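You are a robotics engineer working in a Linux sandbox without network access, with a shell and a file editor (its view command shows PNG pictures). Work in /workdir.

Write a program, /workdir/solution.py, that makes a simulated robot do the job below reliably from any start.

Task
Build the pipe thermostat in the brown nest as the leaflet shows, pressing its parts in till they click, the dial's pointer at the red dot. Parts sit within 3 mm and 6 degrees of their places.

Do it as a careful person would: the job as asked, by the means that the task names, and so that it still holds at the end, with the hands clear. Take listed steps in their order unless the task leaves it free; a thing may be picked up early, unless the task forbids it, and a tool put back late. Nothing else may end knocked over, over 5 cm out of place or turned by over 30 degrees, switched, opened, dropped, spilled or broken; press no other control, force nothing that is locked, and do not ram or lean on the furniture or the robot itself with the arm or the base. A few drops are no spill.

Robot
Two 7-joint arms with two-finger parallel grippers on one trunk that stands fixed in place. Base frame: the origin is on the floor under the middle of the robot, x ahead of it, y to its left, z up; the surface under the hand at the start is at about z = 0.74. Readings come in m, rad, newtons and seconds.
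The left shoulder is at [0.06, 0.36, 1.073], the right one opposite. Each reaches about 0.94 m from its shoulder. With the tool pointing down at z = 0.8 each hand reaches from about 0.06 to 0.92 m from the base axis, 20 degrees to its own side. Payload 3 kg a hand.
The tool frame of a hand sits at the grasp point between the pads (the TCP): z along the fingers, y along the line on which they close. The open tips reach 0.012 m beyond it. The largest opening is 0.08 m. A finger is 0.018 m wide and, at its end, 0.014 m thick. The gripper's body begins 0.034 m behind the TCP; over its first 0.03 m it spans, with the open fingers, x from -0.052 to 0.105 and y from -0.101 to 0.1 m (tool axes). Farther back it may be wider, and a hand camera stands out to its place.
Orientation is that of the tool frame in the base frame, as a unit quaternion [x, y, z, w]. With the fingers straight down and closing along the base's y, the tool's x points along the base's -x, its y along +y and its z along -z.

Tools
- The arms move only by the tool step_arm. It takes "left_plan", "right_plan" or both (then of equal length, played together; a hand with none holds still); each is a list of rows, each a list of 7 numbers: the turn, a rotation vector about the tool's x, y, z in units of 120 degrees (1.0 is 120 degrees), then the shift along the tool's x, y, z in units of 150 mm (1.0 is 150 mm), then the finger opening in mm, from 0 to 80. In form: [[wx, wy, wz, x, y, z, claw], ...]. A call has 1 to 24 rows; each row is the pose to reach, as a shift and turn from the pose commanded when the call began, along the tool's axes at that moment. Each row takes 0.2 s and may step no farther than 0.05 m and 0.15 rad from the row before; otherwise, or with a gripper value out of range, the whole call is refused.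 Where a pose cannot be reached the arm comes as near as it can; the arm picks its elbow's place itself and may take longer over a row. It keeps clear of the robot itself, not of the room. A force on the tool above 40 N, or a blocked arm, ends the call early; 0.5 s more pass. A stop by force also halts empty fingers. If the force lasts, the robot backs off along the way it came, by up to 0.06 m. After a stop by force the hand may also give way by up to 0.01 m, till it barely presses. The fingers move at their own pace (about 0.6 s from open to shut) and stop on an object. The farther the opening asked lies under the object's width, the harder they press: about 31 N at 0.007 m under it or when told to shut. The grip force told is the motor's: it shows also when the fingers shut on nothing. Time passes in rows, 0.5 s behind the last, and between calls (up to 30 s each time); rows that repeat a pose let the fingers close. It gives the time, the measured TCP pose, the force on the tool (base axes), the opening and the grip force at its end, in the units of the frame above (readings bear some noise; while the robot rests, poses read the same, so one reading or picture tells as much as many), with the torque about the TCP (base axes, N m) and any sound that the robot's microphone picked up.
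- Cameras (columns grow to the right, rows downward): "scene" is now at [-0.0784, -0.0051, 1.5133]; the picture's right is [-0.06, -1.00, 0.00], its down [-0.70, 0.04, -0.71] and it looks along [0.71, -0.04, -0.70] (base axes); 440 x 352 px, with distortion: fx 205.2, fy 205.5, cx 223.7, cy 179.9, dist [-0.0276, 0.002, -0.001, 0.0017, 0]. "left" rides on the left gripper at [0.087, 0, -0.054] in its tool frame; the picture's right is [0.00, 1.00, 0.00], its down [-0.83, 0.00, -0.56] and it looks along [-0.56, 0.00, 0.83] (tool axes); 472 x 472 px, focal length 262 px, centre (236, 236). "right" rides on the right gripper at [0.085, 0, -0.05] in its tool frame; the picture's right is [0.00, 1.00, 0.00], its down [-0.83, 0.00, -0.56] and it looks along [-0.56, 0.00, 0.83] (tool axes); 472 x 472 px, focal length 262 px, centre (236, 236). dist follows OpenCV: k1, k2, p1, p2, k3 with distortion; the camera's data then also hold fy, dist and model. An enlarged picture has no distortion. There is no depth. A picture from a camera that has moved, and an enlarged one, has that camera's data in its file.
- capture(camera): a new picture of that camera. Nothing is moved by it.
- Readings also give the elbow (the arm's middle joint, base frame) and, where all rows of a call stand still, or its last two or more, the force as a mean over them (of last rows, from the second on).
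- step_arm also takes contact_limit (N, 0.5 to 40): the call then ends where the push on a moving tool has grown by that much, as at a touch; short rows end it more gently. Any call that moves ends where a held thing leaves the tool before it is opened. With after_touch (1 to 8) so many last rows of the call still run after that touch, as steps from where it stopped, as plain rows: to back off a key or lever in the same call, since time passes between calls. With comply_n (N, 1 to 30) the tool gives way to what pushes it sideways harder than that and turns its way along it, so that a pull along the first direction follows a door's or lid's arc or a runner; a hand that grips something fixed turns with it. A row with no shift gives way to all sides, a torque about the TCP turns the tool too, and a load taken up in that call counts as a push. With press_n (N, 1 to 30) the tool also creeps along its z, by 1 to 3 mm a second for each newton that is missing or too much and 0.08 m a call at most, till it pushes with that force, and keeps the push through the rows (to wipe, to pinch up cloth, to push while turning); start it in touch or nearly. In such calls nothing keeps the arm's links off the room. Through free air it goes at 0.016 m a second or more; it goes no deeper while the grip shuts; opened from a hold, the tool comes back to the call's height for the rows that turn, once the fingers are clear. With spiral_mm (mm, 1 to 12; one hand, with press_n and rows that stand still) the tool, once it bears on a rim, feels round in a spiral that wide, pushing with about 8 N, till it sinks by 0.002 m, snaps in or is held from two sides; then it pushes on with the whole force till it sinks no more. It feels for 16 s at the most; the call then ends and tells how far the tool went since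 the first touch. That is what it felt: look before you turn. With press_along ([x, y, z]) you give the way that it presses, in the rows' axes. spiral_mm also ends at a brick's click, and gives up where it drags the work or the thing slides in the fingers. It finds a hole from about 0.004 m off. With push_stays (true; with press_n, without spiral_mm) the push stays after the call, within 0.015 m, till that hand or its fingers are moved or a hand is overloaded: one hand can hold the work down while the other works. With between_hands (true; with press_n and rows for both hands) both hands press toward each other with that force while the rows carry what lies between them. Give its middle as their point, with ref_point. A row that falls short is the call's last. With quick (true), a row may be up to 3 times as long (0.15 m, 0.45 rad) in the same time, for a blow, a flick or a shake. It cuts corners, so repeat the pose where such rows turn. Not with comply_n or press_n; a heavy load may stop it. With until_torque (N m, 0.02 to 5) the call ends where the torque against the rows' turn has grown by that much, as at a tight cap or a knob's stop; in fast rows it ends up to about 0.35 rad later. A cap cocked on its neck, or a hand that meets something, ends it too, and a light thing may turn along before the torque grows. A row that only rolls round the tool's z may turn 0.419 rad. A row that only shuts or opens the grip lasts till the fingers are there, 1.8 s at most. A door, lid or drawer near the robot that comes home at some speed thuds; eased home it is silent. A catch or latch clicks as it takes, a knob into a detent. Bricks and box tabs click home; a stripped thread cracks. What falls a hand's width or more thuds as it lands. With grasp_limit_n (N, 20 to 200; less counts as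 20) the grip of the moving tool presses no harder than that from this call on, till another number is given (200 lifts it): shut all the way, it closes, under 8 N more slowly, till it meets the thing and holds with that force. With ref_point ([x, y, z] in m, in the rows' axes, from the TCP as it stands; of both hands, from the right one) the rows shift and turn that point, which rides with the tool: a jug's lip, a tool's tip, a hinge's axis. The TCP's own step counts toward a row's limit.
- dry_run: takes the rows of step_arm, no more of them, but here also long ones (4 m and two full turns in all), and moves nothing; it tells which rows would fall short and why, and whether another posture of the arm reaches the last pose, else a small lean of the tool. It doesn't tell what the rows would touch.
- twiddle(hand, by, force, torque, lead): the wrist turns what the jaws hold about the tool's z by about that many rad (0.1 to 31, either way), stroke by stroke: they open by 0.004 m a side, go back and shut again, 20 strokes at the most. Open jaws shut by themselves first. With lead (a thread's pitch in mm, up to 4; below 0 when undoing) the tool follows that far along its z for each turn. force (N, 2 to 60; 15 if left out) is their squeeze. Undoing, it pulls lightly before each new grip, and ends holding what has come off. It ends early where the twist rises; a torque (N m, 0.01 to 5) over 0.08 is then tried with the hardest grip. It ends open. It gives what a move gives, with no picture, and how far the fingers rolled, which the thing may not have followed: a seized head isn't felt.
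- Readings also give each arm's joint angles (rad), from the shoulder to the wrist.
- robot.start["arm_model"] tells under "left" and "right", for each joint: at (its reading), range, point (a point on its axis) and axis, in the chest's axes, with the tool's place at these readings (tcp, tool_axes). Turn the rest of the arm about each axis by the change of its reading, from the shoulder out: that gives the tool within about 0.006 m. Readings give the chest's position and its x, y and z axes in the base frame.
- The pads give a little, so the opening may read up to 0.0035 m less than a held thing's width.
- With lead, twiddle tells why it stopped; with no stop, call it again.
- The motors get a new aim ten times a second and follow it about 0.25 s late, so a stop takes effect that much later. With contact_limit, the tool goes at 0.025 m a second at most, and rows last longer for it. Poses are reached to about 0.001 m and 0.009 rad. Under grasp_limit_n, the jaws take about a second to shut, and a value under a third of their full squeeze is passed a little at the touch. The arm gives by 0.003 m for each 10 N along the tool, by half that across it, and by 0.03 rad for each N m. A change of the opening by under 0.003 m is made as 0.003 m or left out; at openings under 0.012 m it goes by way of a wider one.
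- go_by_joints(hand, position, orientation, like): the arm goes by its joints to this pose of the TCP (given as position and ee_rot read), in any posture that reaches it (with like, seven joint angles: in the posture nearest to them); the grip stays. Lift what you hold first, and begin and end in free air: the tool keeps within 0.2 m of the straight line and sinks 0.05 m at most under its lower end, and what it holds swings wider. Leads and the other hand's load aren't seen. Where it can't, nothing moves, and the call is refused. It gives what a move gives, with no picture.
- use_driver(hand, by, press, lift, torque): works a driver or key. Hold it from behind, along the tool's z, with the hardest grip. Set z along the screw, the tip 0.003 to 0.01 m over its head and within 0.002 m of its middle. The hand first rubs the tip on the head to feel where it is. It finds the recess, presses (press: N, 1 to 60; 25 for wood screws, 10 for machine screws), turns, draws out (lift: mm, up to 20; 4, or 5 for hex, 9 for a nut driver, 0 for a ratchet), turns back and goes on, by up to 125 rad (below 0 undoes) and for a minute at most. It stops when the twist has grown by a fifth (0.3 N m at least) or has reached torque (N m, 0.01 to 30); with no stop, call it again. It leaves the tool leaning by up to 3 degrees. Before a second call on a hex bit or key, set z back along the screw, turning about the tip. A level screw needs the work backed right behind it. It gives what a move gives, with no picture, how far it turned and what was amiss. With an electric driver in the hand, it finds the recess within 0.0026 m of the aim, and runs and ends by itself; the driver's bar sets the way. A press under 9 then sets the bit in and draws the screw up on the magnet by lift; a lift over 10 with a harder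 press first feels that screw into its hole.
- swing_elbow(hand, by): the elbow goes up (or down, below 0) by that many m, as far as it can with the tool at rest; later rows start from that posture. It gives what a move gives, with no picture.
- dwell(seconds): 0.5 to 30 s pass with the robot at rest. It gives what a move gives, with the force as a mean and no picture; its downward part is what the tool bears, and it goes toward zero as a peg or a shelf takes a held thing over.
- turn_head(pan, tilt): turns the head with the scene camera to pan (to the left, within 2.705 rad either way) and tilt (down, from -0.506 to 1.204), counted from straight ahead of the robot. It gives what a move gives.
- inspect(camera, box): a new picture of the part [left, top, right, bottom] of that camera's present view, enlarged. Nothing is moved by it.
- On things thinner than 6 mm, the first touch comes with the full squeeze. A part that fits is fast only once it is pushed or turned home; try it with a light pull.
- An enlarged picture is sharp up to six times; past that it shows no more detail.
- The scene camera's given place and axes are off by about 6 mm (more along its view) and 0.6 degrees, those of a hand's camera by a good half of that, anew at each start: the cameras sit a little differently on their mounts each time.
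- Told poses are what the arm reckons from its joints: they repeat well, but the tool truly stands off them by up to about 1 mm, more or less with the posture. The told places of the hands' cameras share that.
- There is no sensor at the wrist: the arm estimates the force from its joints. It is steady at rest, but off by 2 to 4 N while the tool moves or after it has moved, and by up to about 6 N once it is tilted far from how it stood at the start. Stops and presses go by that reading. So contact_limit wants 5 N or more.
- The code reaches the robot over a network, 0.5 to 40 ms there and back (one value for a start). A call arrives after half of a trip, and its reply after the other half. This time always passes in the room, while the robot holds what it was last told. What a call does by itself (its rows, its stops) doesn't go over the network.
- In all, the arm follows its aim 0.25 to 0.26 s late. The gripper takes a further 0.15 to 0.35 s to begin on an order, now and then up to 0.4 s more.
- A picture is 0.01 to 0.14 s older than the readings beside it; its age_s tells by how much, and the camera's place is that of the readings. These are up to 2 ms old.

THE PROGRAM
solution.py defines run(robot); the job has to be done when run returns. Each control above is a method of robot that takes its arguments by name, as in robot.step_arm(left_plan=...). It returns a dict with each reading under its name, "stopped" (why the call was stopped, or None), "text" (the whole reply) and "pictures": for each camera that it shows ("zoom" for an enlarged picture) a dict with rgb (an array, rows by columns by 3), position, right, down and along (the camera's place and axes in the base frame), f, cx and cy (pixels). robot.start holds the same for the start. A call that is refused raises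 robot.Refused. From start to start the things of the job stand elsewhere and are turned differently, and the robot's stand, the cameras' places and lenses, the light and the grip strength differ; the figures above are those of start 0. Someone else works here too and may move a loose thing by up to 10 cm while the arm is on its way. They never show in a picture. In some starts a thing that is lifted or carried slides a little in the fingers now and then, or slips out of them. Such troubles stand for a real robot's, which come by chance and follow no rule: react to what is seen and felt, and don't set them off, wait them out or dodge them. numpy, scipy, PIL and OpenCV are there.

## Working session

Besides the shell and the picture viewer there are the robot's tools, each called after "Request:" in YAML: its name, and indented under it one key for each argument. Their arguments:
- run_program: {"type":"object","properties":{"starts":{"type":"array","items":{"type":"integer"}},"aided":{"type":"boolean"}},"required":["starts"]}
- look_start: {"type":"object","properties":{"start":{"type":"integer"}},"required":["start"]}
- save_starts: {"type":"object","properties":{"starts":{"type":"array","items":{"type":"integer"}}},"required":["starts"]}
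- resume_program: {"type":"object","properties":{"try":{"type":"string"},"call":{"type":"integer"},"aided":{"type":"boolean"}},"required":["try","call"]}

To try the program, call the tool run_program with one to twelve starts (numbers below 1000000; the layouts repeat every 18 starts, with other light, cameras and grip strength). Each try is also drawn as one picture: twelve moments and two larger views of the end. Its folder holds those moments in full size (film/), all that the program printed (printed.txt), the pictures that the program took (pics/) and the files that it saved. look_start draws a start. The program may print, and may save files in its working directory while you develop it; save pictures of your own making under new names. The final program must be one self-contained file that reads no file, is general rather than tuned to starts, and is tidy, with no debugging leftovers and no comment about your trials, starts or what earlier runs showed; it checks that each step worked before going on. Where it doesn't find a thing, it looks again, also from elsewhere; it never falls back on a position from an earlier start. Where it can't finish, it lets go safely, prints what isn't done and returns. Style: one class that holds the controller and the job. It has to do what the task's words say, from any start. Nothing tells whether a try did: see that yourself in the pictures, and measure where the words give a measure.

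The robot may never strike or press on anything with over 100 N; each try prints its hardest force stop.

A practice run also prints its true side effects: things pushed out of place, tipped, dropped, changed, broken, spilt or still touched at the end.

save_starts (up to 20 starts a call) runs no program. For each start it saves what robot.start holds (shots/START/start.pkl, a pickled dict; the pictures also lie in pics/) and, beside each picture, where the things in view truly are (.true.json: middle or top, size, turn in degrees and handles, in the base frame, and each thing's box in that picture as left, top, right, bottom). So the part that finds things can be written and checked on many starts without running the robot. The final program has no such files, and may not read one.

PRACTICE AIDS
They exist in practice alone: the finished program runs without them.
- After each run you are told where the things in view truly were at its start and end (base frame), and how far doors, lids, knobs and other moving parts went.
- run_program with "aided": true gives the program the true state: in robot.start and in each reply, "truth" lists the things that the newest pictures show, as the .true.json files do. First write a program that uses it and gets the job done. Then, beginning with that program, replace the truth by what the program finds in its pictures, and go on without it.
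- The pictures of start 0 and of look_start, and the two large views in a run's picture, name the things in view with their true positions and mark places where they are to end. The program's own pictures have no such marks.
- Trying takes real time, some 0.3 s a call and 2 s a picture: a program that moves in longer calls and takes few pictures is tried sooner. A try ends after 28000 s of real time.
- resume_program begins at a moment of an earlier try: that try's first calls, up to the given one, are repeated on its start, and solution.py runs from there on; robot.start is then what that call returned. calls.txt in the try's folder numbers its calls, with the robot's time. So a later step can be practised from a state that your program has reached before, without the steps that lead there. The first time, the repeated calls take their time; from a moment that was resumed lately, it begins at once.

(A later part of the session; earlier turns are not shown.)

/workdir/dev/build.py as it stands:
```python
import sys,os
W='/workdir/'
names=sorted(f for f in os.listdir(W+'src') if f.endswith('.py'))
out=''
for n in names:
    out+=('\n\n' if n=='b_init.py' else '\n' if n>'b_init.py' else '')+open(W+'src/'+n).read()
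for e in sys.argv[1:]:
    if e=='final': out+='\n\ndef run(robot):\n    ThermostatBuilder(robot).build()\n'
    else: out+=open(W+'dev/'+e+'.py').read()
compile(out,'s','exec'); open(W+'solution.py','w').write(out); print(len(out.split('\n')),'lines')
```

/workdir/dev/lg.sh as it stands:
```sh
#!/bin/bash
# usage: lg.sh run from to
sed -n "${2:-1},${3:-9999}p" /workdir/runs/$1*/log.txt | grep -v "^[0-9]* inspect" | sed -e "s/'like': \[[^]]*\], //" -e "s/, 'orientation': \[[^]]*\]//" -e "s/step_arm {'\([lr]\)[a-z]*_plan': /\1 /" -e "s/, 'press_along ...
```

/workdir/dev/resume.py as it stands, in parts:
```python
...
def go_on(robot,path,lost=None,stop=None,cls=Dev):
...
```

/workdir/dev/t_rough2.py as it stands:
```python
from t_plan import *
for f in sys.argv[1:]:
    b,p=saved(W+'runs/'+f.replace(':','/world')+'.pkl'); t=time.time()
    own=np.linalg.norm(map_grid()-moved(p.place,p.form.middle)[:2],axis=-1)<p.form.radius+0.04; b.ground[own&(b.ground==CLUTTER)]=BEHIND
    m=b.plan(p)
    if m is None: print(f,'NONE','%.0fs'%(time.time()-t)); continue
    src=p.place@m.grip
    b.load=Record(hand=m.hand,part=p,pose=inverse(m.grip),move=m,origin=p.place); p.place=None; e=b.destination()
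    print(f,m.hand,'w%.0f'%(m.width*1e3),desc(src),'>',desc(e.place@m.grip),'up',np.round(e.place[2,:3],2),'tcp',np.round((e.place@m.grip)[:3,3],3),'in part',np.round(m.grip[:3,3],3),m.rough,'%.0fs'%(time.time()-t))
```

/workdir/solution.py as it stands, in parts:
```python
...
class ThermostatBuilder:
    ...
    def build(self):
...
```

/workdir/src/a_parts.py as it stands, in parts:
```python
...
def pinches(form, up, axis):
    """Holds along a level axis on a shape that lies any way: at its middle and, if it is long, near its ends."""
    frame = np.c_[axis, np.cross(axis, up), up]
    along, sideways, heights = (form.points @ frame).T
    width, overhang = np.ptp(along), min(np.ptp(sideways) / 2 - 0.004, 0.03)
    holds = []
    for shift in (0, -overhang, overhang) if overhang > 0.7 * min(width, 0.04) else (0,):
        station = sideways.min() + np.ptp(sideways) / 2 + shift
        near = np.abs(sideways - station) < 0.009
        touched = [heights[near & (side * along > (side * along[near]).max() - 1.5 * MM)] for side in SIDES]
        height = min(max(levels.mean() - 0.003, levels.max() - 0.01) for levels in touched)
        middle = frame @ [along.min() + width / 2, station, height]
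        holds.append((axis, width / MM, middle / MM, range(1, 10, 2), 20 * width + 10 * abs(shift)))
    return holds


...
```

```bash
cd /workdir/dev; sed -i 's|np.ptp(sideways) / 2 - 0.004, 0.03)|np.ptp(sideways) / 2 - 0.007, 0.03)|' ../src/a_parts.py; (python t_rough2.py 032_start105:221 031_start85:387 031_start85:421 031_start95:238 032_start101:489 > /tmp/a.txt & python t_rough2.py 032_start107:389 032_start99:338 032_start99:453 032_start99:483 > /tmp/b.txt; wait); cat /tmp/a.txt /tmp/b.txt; W=170 ./lg.sh 032_start99 290 330
```

```text
032_start105:221 NONE 6s
031_start85:387 right w32 -20/-157 > 55/-67 up [-0.97 -0.   -0.26] tcp [ 0.601 -0.007  0.763] in part [-0.004 -0.    -0.001] True 48s
031_start85:421 right w34 45/128 > -30/-22 up [-0.36  0.02  0.93] tcp [0.62  0.2   0.757] in part [-0.002  0.     0.012] True 48s
031_start95:238 left w20 -30/-91 > 45/-91 up [-0.97  0.   -0.26] tcp [0.598 0.028 0.757] in part [-0.001  0.     0.001] True 42s
032_start101:489 left w32 -21/10 > 54/-110 up [ 0.25  0.93 -0.27] tcp [ 0.596 -0.007  0.763] in part [ 0.001  0.004 -0.001] True 16s
032_start107:389 left w31 46/-154 > -29/-94 up [-0.27  0.06  0.96] tcp [ 0.62  -0.2    0.756] in part [-0.001  0.     0.012] True 51s
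032_start99:338 left w12 -25/32 > 50/32 up [ 0.97  0.   -0.25] tcp [0.614 0.209 0.76 ] in part [ 0.005  0.    -0.001] True 46s
032_start99:453 left w52 -30/-99 > 85/81 up [-0.91  0.    0.42] tcp [0.632 0.007 0.796] in part [-0.002 -0.     0.007] True 12s
032_start99:483 left w52 -30/-106 > 85/104 up [-0.91  0.    0.42] tcp [0.629 0.364 0.795] in part [-0.002 -0.     0.007] True 13s
## fit199_27 refit_load terminal block s0.70 n104 [0.23, -0.01, -0.14, -0.06, -0.04, 0.07]
## slid? True best 0.70 [0.24, -0.02, -0.14, -0.06, -0.04, 0.07]
200 r 11 [0, 0, 0, 14.4, 0, 39.5, 0.0], contact_limit: 8} -> t390.8 [591.4, -257.6, 767.6] F[1.0, -0.8, 1.6] w17.2 g38 
201 r 5 [0, 0, 0, 3.1, 0, 8.5, 0.0], contact_limit: 6} -> t392.3 [591.3, -257.5, 760.0] F[-0.7, -1.1, 4.1] w17.2 g38 
202 r go [0.591, -0.258, 0.76]} -> t393.0 [591.3, -257.5, 760.0] F[0.1, -1.0, 1.7] w17.2 g38 
203 r 5 [0, 0, 0, 0, 0, 0, 25.2]} -> t394.9 [591.3, -257.5, 760.0] F[0.1, -0.9, 1.4] w25.2 g0 
204 r 7 [0, 0, 0, -17.1, 0, -47.0, 25.2]} -> t396.9 [592.1, -257.5, 809.8] F[-0.4, -1.9, -1.9] w25.2 g0 
## plan terminal block left w18 tilt -35 yaw -0 bench {direct: True}
205 r go [0.515, -0.318, 0.947]} -> t404.2 [514.9, -317.4, 948.1] F[0.3, -1.9, -1.8] w25.2 g0 
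206 r go [0.4, -0.36, 1.0]} -> t406.9 [400, -360, 999.9] F[1.6, 0.1, 0.7] w25.2 g0 
207 l 5 [0, 0, 0, 0, 0, 0, 24.0]} -> t408.9 [399.9, 360, 1000.0] F[0, -0.6, 0.2] w23.7 g0 
208 l go [0.582, -0.258, 0.81]} REFUSED it found no way there; nothing moved
208 l go [0.4, 0.36, 1.03]} -> t409.7 [399.9, 359.9, 1029.9] F[-0.7, -1.1, -0.6] w23.7 g0 
209 l go [0.582, -0.258, 0.84]} REFUSED it found no way there; nothing moved
209 l go [0.36, 0.36, 1.06]} -> t410.8 [359.8, 360.2, 1059.4] F[-0.5, -0.8, 0.0] w23.7 g0 
210 l go [0.557, -0.227, 0.84]} REFUSED it found no way there; nothing moved
210 l go [0.28, 0.36, 1.12]} -> t412.1 [279.9, 359.8, 1119.9] F[0, 1.0, 0.6] w23.7 g0 
211 l go [0.531, -0.197, 0.87]} -> t415.7 [531.2, -197.0, 869.9] F[1.3, 1.4, 2.2] w23.7 g0 
212 l go [0.582, -0.258, 0.81]} REFUSED it found no way there; nothing moved
212 l go [0.44, -0.09, 0.97]} -> t417.4 [440.7, -89.6, 969.7] F[0.3, -0.5, 0.9] w23.7 g0 
213 l go [0.492, -0.151, 0.91]} -> t418.6 [492.3, -150.8, 910.4] F[1.1, 0.9, 1.2] w23.7 g0 
214 l go [0.582, -0.258, 0.81]} REFUSED it found no way there; nothing moved
214 l go [0.35, 0.017, 1.07]} -> t420.7 [350.4, 17.6, 1070.2] F[1.2, 0.6, 0.9] w23.7 g0 
215 l go [0.44, -0.09, 0.97]} -> t422.4 [440.8, -89.9, 969.9] F[-0.2, 1.2, 2.0] w23.7 g0 
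216 l go [0.582, -0.258, 0.81]} REFUSED it found no way there; nothing moved
## TRAVEL FAILED left [582.4, -257.95, 810.01, 0, 145.01, -0.0]
## plan terminal block right w18 tilt -35 yaw 180 bench {direct: True}
216 l go [0.4, 0.36, 1.0]} -> t429.8 [400, 359.5, 1000.2] F[0.1, -0.2, -1.0] w23.7 g0 
217 r 5 [0, 0, 0, 0, 0, 0, 24.0]} -> t431.3 [400.2, -359.8, 999.9] F[0.7, -0.5, 0.0] w25.2 g0 
218 r go [0.523, -0.316, 0.955]} -> t434.1 [522.7, -315.5, 954.9] F[-0.9, -2.5, -0.4] w25.2 g0 
219 r go [0.595, -0.258, 0.81]} -> t436.8 [595.8, -257.6, 810.2] F[-1.0, -2.3, 0.3] w25.2 g0 
## fit220_28 look_again terminal block s0.91 n172 [0.18, 0.52, 0.28, 0.02, -0.03, -0.04]
221 r 3 [0, 0, 0, 8.6, -0.5, 12.0, 24.0]} -> t438.0 [595.8, -257.7, 795.6] F[0.1, -1.7, 0.7] w25.2 g0 
222 r 9 [0, 0, 0, 20.1, 0, 28.7, 24.0], contact_limit: 8} -> t440.3 [595.4, -257.5, 760.2] F[0.5, -0.9, 1.3] w25.2 g0 
223 r 5 [0, 0, 0, 0, 0, 0, 0.0]} -> t442.2 [595.4, -257.5, 760.2] F[0.4, -1.0, 1.3] w17.6 g38 
224 r 7 [0, 0, 0, -28.7, 0, -41.0, 0.0]} -> t444.1 [595.0, -257.3, 810.3] F[-0.1, -1.2, -0.5] w17.0 g39 
## fit225_29 refit_load terminal block s0.35 n96 [0.57, 0.04, 1.16, 0.07, 0.47, -0.07]
## slid? True best 0.65 [5.23, -0.09, 8.75, -0.3, 6.83, 0.59]
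## dest [0.584 0.017 0.755]
```

```bash
cd /workdir/dev; sed -i 's|np.ptp(sideways) / 2 - 0.007, 0.03)|np.ptp(sideways) / 2 - 0.005, 0.03)|' ../src/a_parts.py; python t_rough2.py 032_start105:221 032_start105:235; cat resume.py; grep -n "^## strays\|^## hunt\|^## rec grommet" ../runs/032_start104/log.txt | sed -n '3,22p' | cut -c1-200
```

```text
032_start105:221 right w12 -37/-10 > 38/-10 up [0.04 0.03 1.  ] tcp [ 0.593 -0.25   0.781] in part [-0.002 -0.002  0.041] True 14s
032_start105:235 right w18 -17/2 > 58/-178 up [0.01 0.21 0.98] tcp [0.599 0.203 0.778] in part [-0.006  0.003  0.037] True 17s
class Resumed:
    def __init__(s,robot,w):
        s._r=robot; s.Refused=robot.Refused; s.start={**w['start'],**{k:v for k,v in robot.start.items() if k!='pictures'},'pictures':w['start']['pictures'],'arm_model':w['start']['arm_model']}
    def __getattr__(s,n): return getattr(s._r,n)
def restored(robot,path,cls):
    w=pickle.load(open('/workdir/runs/'+path,'rb'))
    robot=Proxy(Resumed(robot,w)); robot.note=lambda *a: print('##',*a,file=robot.f,flush=True); s=cls(robot)
    for p,pl in zip((s.nest,s.leaflet,*s.parts),w['places']): p.place=pl; p.support=0.9
    for p,h in zip(s.parts,w['home']): p.home=h
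    s.ground=cv2.imdecode(w['ground'],0); s.front=w['front']; s.lens=w['lens']; s.frame=w['frame']; s.chart()
    for l in s.lens.values(): l.tint=getattr(l,'tint',np.zeros(3))
    s.opening={h:s.width(h) for h in HANDS}
    return s
def go_on(robot,path,lost=None,stop=None,cls=Dev):
    s=restored(robot,path,cls); t=time.time()
    try:
        if lost:
            part=next(p for p in s.parts if p.name==lost[0]); part.place=None; s.load=Record(part=part,hand=lost[1]); s.opening[lost[1]]=0; s.chart(); s.note_loss()
            s.survey([part],part.near)
        for p in s.parts:
            if not p.home and not s.install(p) or p.name==stop: break
    except Exception: print(traceback.format_exc()[-900:])
    print('home',''.join(str(int(p.home)) for p in s.parts),'%.0fs'%(time.time()-t))
159:## strays [([0.77, 0.062], 0.027), ([0.968, 0.136], 0.079)] near [0.77  0.06  0.861]
167:## hunt116 switch [0.77  0.062 0.765] 0.012 3 e887 s0.88 n1382 [0.768 0.06  0.779] up [0.06 0.23 0.97] 29s
345:## strays [([0.97, 0.135], 0.077)] near [0.77  0.025 0.86 ]
361:## hunt247 pilot light [0.771 0.025 0.769] 0.016 3 e150 s0.98 n201 [0.77  0.025 0.774] up [-0. -0.  1.] 22s
415:## rec grommet [ 0.731 -0.584  0.75 ] 0.072 0.64
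417:## rec grommet [ 0.78  -0.628  0.75 ] 0.018 0.58
418:## strays [([0.907, 0.013], 0.007), ([0.898, 0.016], 0.012)] near [ 0.784 -0.043  0.903]
440:## hunt293 grommet [ 0.77  -0.02   0.768] 0.015 3 e-24 13s
448:## rec grommet [0.911 0.013 0.75 ] 0.011 0.62
460:## rec grommet [0.911 0.012 0.75 ] 0.008 0.47
470:## rec grommet [ 0.797 -0.7    0.75 ] 0.041 0.52
476:## strays [([0.907, 0.013], 0.007), ([0.898, 0.016], 0.012), ([0.968, 0.136], 0.078), ([0.911, 0.013], 0.014), ([0.865, -0.044], 0.075), ([0.864, 0.048], 0.073), ([0.893, 0.014], 0.017), ([0.908, 
492:## hunt329 grommet [ 0.77  -0.02   0.768] 0.015 3 e9 s0.40 n110 [ 0.767 -0.02   0.768] up [ 0.02  0.03 -1.  ] 36s
543:## rec grommet [ 0.731 -0.584  0.75 ] 0.072 0.55
545:## rec grommet [ 0.78  -0.628  0.75 ] 0.017 0.59
546:## strays [([0.909, 0.012], 0.007), ([0.898, 0.016], 0.013)] near [ 0.767 -0.02   0.768]
568:## hunt354 grommet [ 0.77  -0.02   0.768] 0.015 3 e9 s0.30 n135 [ 0.77  -0.02   0.768] up [-0.06  0.05  1.  ] 46s
575:## rec grommet [0.91  0.014 0.75 ] 0.008 0.63
587:## rec grommet [0.91  0.012 0.75 ] 0.008 0.48
601:## rec grommet [ 0.796 -0.7    0.75 ] 0.04 0.50
```

```bash
cd /workdir; cat > dev/rs.sh <<'EOF'
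#!/bin/bash
# usage: rs.sh run/worldNNN.pkl stop-part
cd /workdir; python dev/build.py proxy exp4 resume; echo "
def run(robot): go_on(robot,'$1',stop='$2')" >> solution.py
EOF
chmod +x dev/rs.sh; dev/rs.sh 032_start105/world221.pkl "pilot light"; sed -n '219,223p' runs/032_start105/calls.txt | cut -c1-120
```

```text
1754 lines
219 381.6 s go_by_joints
220 384.2 s go_by_joints
221 384.3 s inspect
222 402.0 s go_by_joints
223 405.4 s go_by_joints
```

Request:
resume_program:
  try: "032_start105"
  call: 221

```text
start 105: the program ran to its end; ended at 496 s after 51 calls; force stops 0; side effects: none; picture: runs/033_start105/film.png
truly, at the start (base frame, m): black base shell middle [0.793, 0.368, 0.748], turned -164.0 degrees; brown bimetal switch middle [0.799, 0.239, 0.754], turned 83.0 degrees; white terminal block middle [0.709, 0.261, 0.749], turned 33.0 degrees; orange pilot light middle [0.864, -0.18, 0.746], turned -83.0 degrees; black cable grommet middle [0.761, -0.21, 0.749], turned -37.0 degrees; cream cover middle [0.663, -0.103, 0.754], turned 125.0 degrees; black dial middle [0.822, -0.122, 0.747], turned 45.0 degrees; yellow test lead middle [0.669, -0.47, 0.742]; yellow sample thermostat middle [0.782, -0.448, 0.745], turned -90.0 degrees
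truly, at the end (base frame, m): black base shell middle [0.77, 0.08, 0.758], turned -90.0 degrees; brown bimetal switch middle [0.77, 0.109, 0.775], turned -90.0 degrees; white terminal block middle [0.77, 0.053, 0.765], turned -90.0 degrees; orange pilot light middle [0.77, 0.075, 0.773], turned -175.0 degrees; black cable grommet middle [0.761, -0.21, 0.749], turned -37.0 degrees; cream cover middle [0.663, -0.103, 0.754], turned 125.0 degrees; black dial middle [0.822, -0.122, 0.747], turned 45.0 degrees; leaflet middle [1.008, 0.074, 0.873], turned -95.0 degrees; yellow test lead middle [0.669, -0.47, 0.742]; red test lead middle [0.673, -0.56, 0.742]
home 1111000 96s
```

```bash
cd /workdir; python dev/sumr.py 033 | cut -c1-400; dev/rs.sh 032_start99/world483.pkl "cover"
```

```text
_start105 |pil r12/-37R HUNT<028 pilot light [ 0.585 -0.249  0.75 ] 0.016 3 e131 s0.97 n194 [ 0.587 -0.248  0.758] up [ 0. -0.  1.] 9s> survey |pil l12/-10S ok(-0.1 0.5 0.1 -135.2°) s1.00 

1754 lines
```

Request:
resume_program:
  try: "032_start99"
  call: 483

```text
start 99: the program ran to its end; ended at 1033 s after 47 calls; force stops 0; side effects: pt lamp on the floor; picture: runs/034_start99/film.png
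truly, at the start (base frame, m): black base shell middle [0.648, 0.289, 0.748], turned 157.0 degrees; brown bimetal switch middle [0.868, 0.253, 0.754], turned -71.0 degrees; white terminal block middle [0.879, 0.128, 0.749], turned -21.0 degrees; orange pilot light middle [0.626, 0.178, 0.746], turned -111.0 degrees; black cable grommet middle [0.733, 0.012, 0.749], turned 145.0 degrees; cream cover middle [0.76, -0.053, 0.754], turned -169.0 degrees; black dial middle [0.658, -0.179, 0.747], turned 96.0 degrees; yellow test lead middle [0.669, -0.37, 0.742]; yellow sample thermostat middle [0.782, -0.348, 0.745], turned -90.0 degrees; red test lead middle [0.673, -0.46, 0.742]; yellow test plug middle [0.78, -0.392, 0.745], turned -90.0 degrees
truly, at the end (base frame, m): 
home 1111110 105s
```

```bash
cd /workdir; python dev/sumr.py 034 | cut -c1-600; W=150 dev/lg.sh 034_start99 1 30
```

```text
4_start99 |cov l52/-30R LOOK0.08@5 survey |cov l52/10S DROP@23 survey |cov l52/10S ok(0.6 0.4 -0.0 -0.2°) s0.99 

## plan cover left w52 tilt -30 yaw -106 ROUGH {direct: True}
1 r go [0.4, -0.36, 1.0]} -> t956.4 [400.6, -359.8, 1000.5] F[0.5, -0.6, -1.8] w14.1 g0 
2 l 5 [0, 0, 0, 0, 0, 0, 60.1]} -> t958.5 [400, 360.4, 999.9] F[1.2, -0.6, 1.5] w60.7 g0 
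3 l go [0.617, -0.058, 0.812]} -> t961.7 [616.9, -58.2, 812.2] F[-0.2, -0.3, 0.4] w60.7 g0 
## fit004_0 look_again cover s0.08 n232 [-7.84, -3.31, 1.46, -0.05, 0.02, 9.76]
## rec cover [ 0.617 -0.06   0.754] 0.015 0.08
5 l go [0.4, 0.36, 1.0]} -> t965.5 [399.9, 360, 999.3] F[0.7, -0.4, 0.2] w60.7 g0 
6 r go [0.69, 0, 1.03]} -> t968.9 [690.6, 0.4, 1030.1] F[0.6, -2.4, -1.5] w14.1 g0 
7 r 5 [0, 0, 0, 0, 0, 0, 14.0]} -> t970.4 [690.7, 0.3, 1030.0] F[0.2, -2.5, -1.5] w14.1 g0 
8 capture {camera: right}  taken
## rec cover [0.78  0.014 0.75 ] 0.032 0.89
## survey True []
## plan cover left w52 tilt 10 yaw -163 seat {direct: True}
10 r go [0.4, -0.36, 1.0]} -> t974.8 [400.5, -360.3, 1000.2] F[2.8, -0.4, -0.7] w14.1 g0 
11 l 5 [0, 0, 0, 0, 0, 0, 58.0]} -> t976.3 [400.1, 360.1, 999.6] F[0.7, -0.8, -0.1] w57.5 g0 
12 l go [0.774, 0.012, 0.813]} -> t980.2 [774.3, 12.4, 812.8] F[2.1, -0.2, -0.1] w57.5 g0 
## fit013_1 look_again cover s1.00 n280 [1.06, 0.28, 0.49, 0.07, -0.21, 0.15]
14 l 3 [0, 0.2, -0.2, -1.5, 0, 14.5, 58.0]} -> t981.4 [775.1, 12.4, 797.9] F[2.1, 0.8, 0.9] w57.5 g0 
15 l 9 [0, 0, 0, -6.2, 0, 34.5, 58.0], contact_limit: 8} -> t983.7 [775.3, 12.4, 763.3] F[2.7, -0.1, 1.6] w57.5 g0 
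16 l 5 [0, 0, 0, 0, 0, 0, 0.0]} -> t985.6 [775.3, 12.4, 763.2] F[2.7, -0.2, 1.9] w52.1 g39 
17 l 7 [0, 0, 0, 8.8, 0, -49.2, 0.0]} -> t986.9 [774.9, 12.6, 792.7] F[-0.6, 1.0, 0.0] w0.0 g16 stopped in row 5 (left hand): the held thing left the 
18 l 7 [0, 0, 0, 8.8, 0, -49.2, 0.0]} -> t988.8 [774.4, 13.0, 842.9] F[1.3, -0.3, -0.3] w0.0 g30 
19 l go [0.4, 0.36, 1.0]} -> t992.5 [400, 360, 999.5] F[0.4, 0.3, -0.6] w0.0 g30 
20 r go [0.69, 0, 1.03]} -> t995.9 [690, 0.4, 1030.5] F[1.4, -2.4, -3.1] w14.1 g0 
21 capture {camera: right}  taken
## rec cover [0.781 0.005 0.75 ] 0.032 0.89
```

View /workdir/runs/034_start99/film.png

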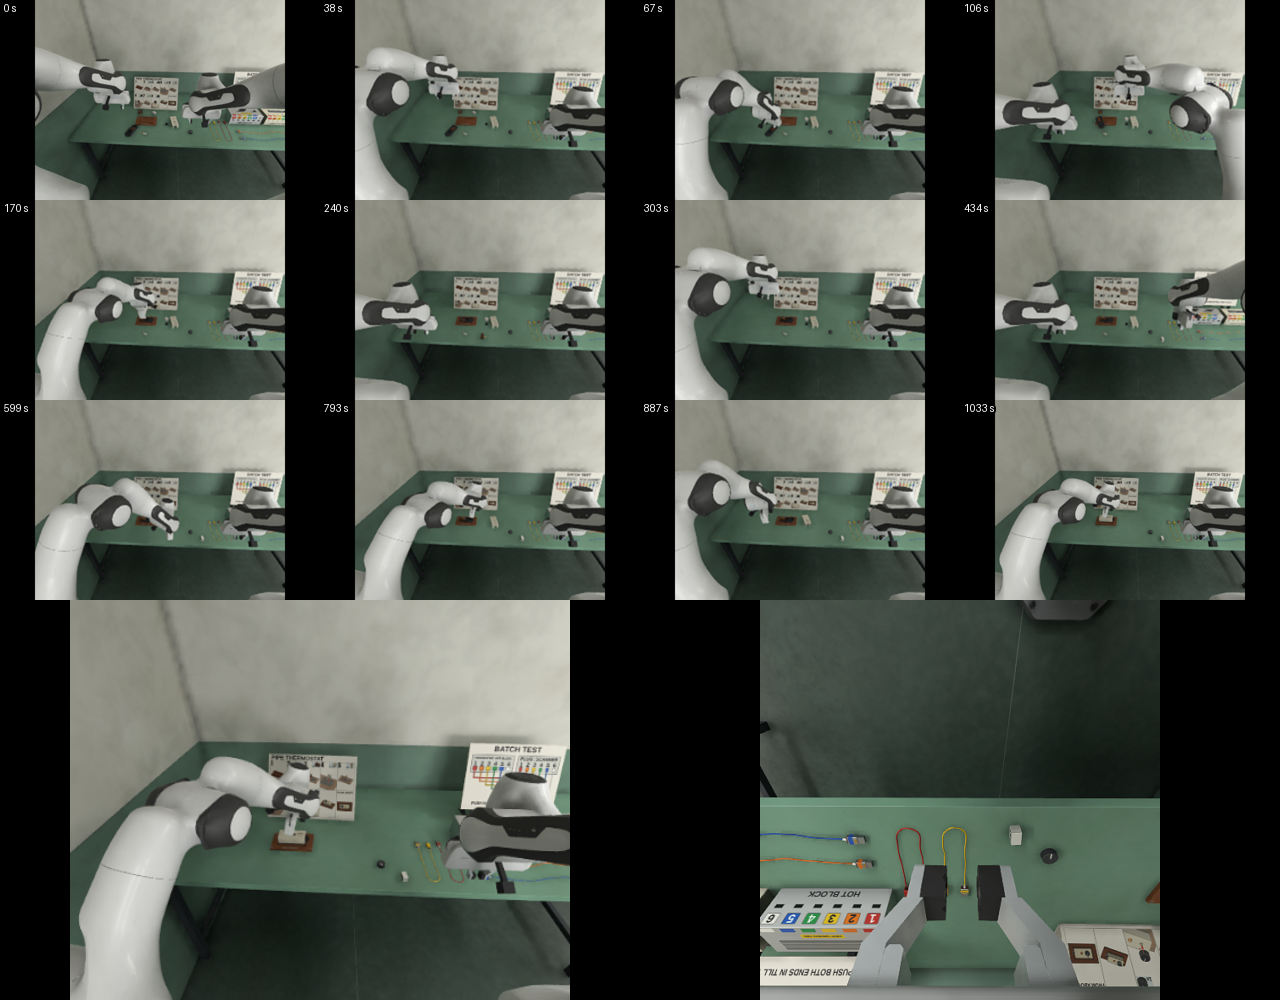

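```bash
cd /workdir && awk 'length>120' src/*.py | head; wc -l src/*.py; cat dev/build.py
```

```text
  294 src/a_geom.py
  178 src/a_parts.py
   61 src/b_init.py
  173 src/c_vision.py
  143 src/d_arm.py
   95 src/e_world.py
  216 src/f_survey.py
  152 src/g_plan.py
  318 src/h_job.py
 1630 total
import sys,os
W='/workdir/'
names=sorted(f for f in os.listdir(W+'src') if f.endswith('.py'))
out=''
for n in names:
    out+=('\n\n' if n=='b_init.py' else '\n' if n>'b_init.py' else '')+open(W+'src/'+n).read()
for e in sys.argv[1:]:
    if e=='final': out+='\n\ndef run(robot):\n    ThermostatBuilder(robot).build()\n'
    else: out+=open(W+'dev/'+e+'.py').read()
compile(out,'s','exec'); open(W+'solution.py','w').write(out); print(len(out.split('\n')),'lines')
```

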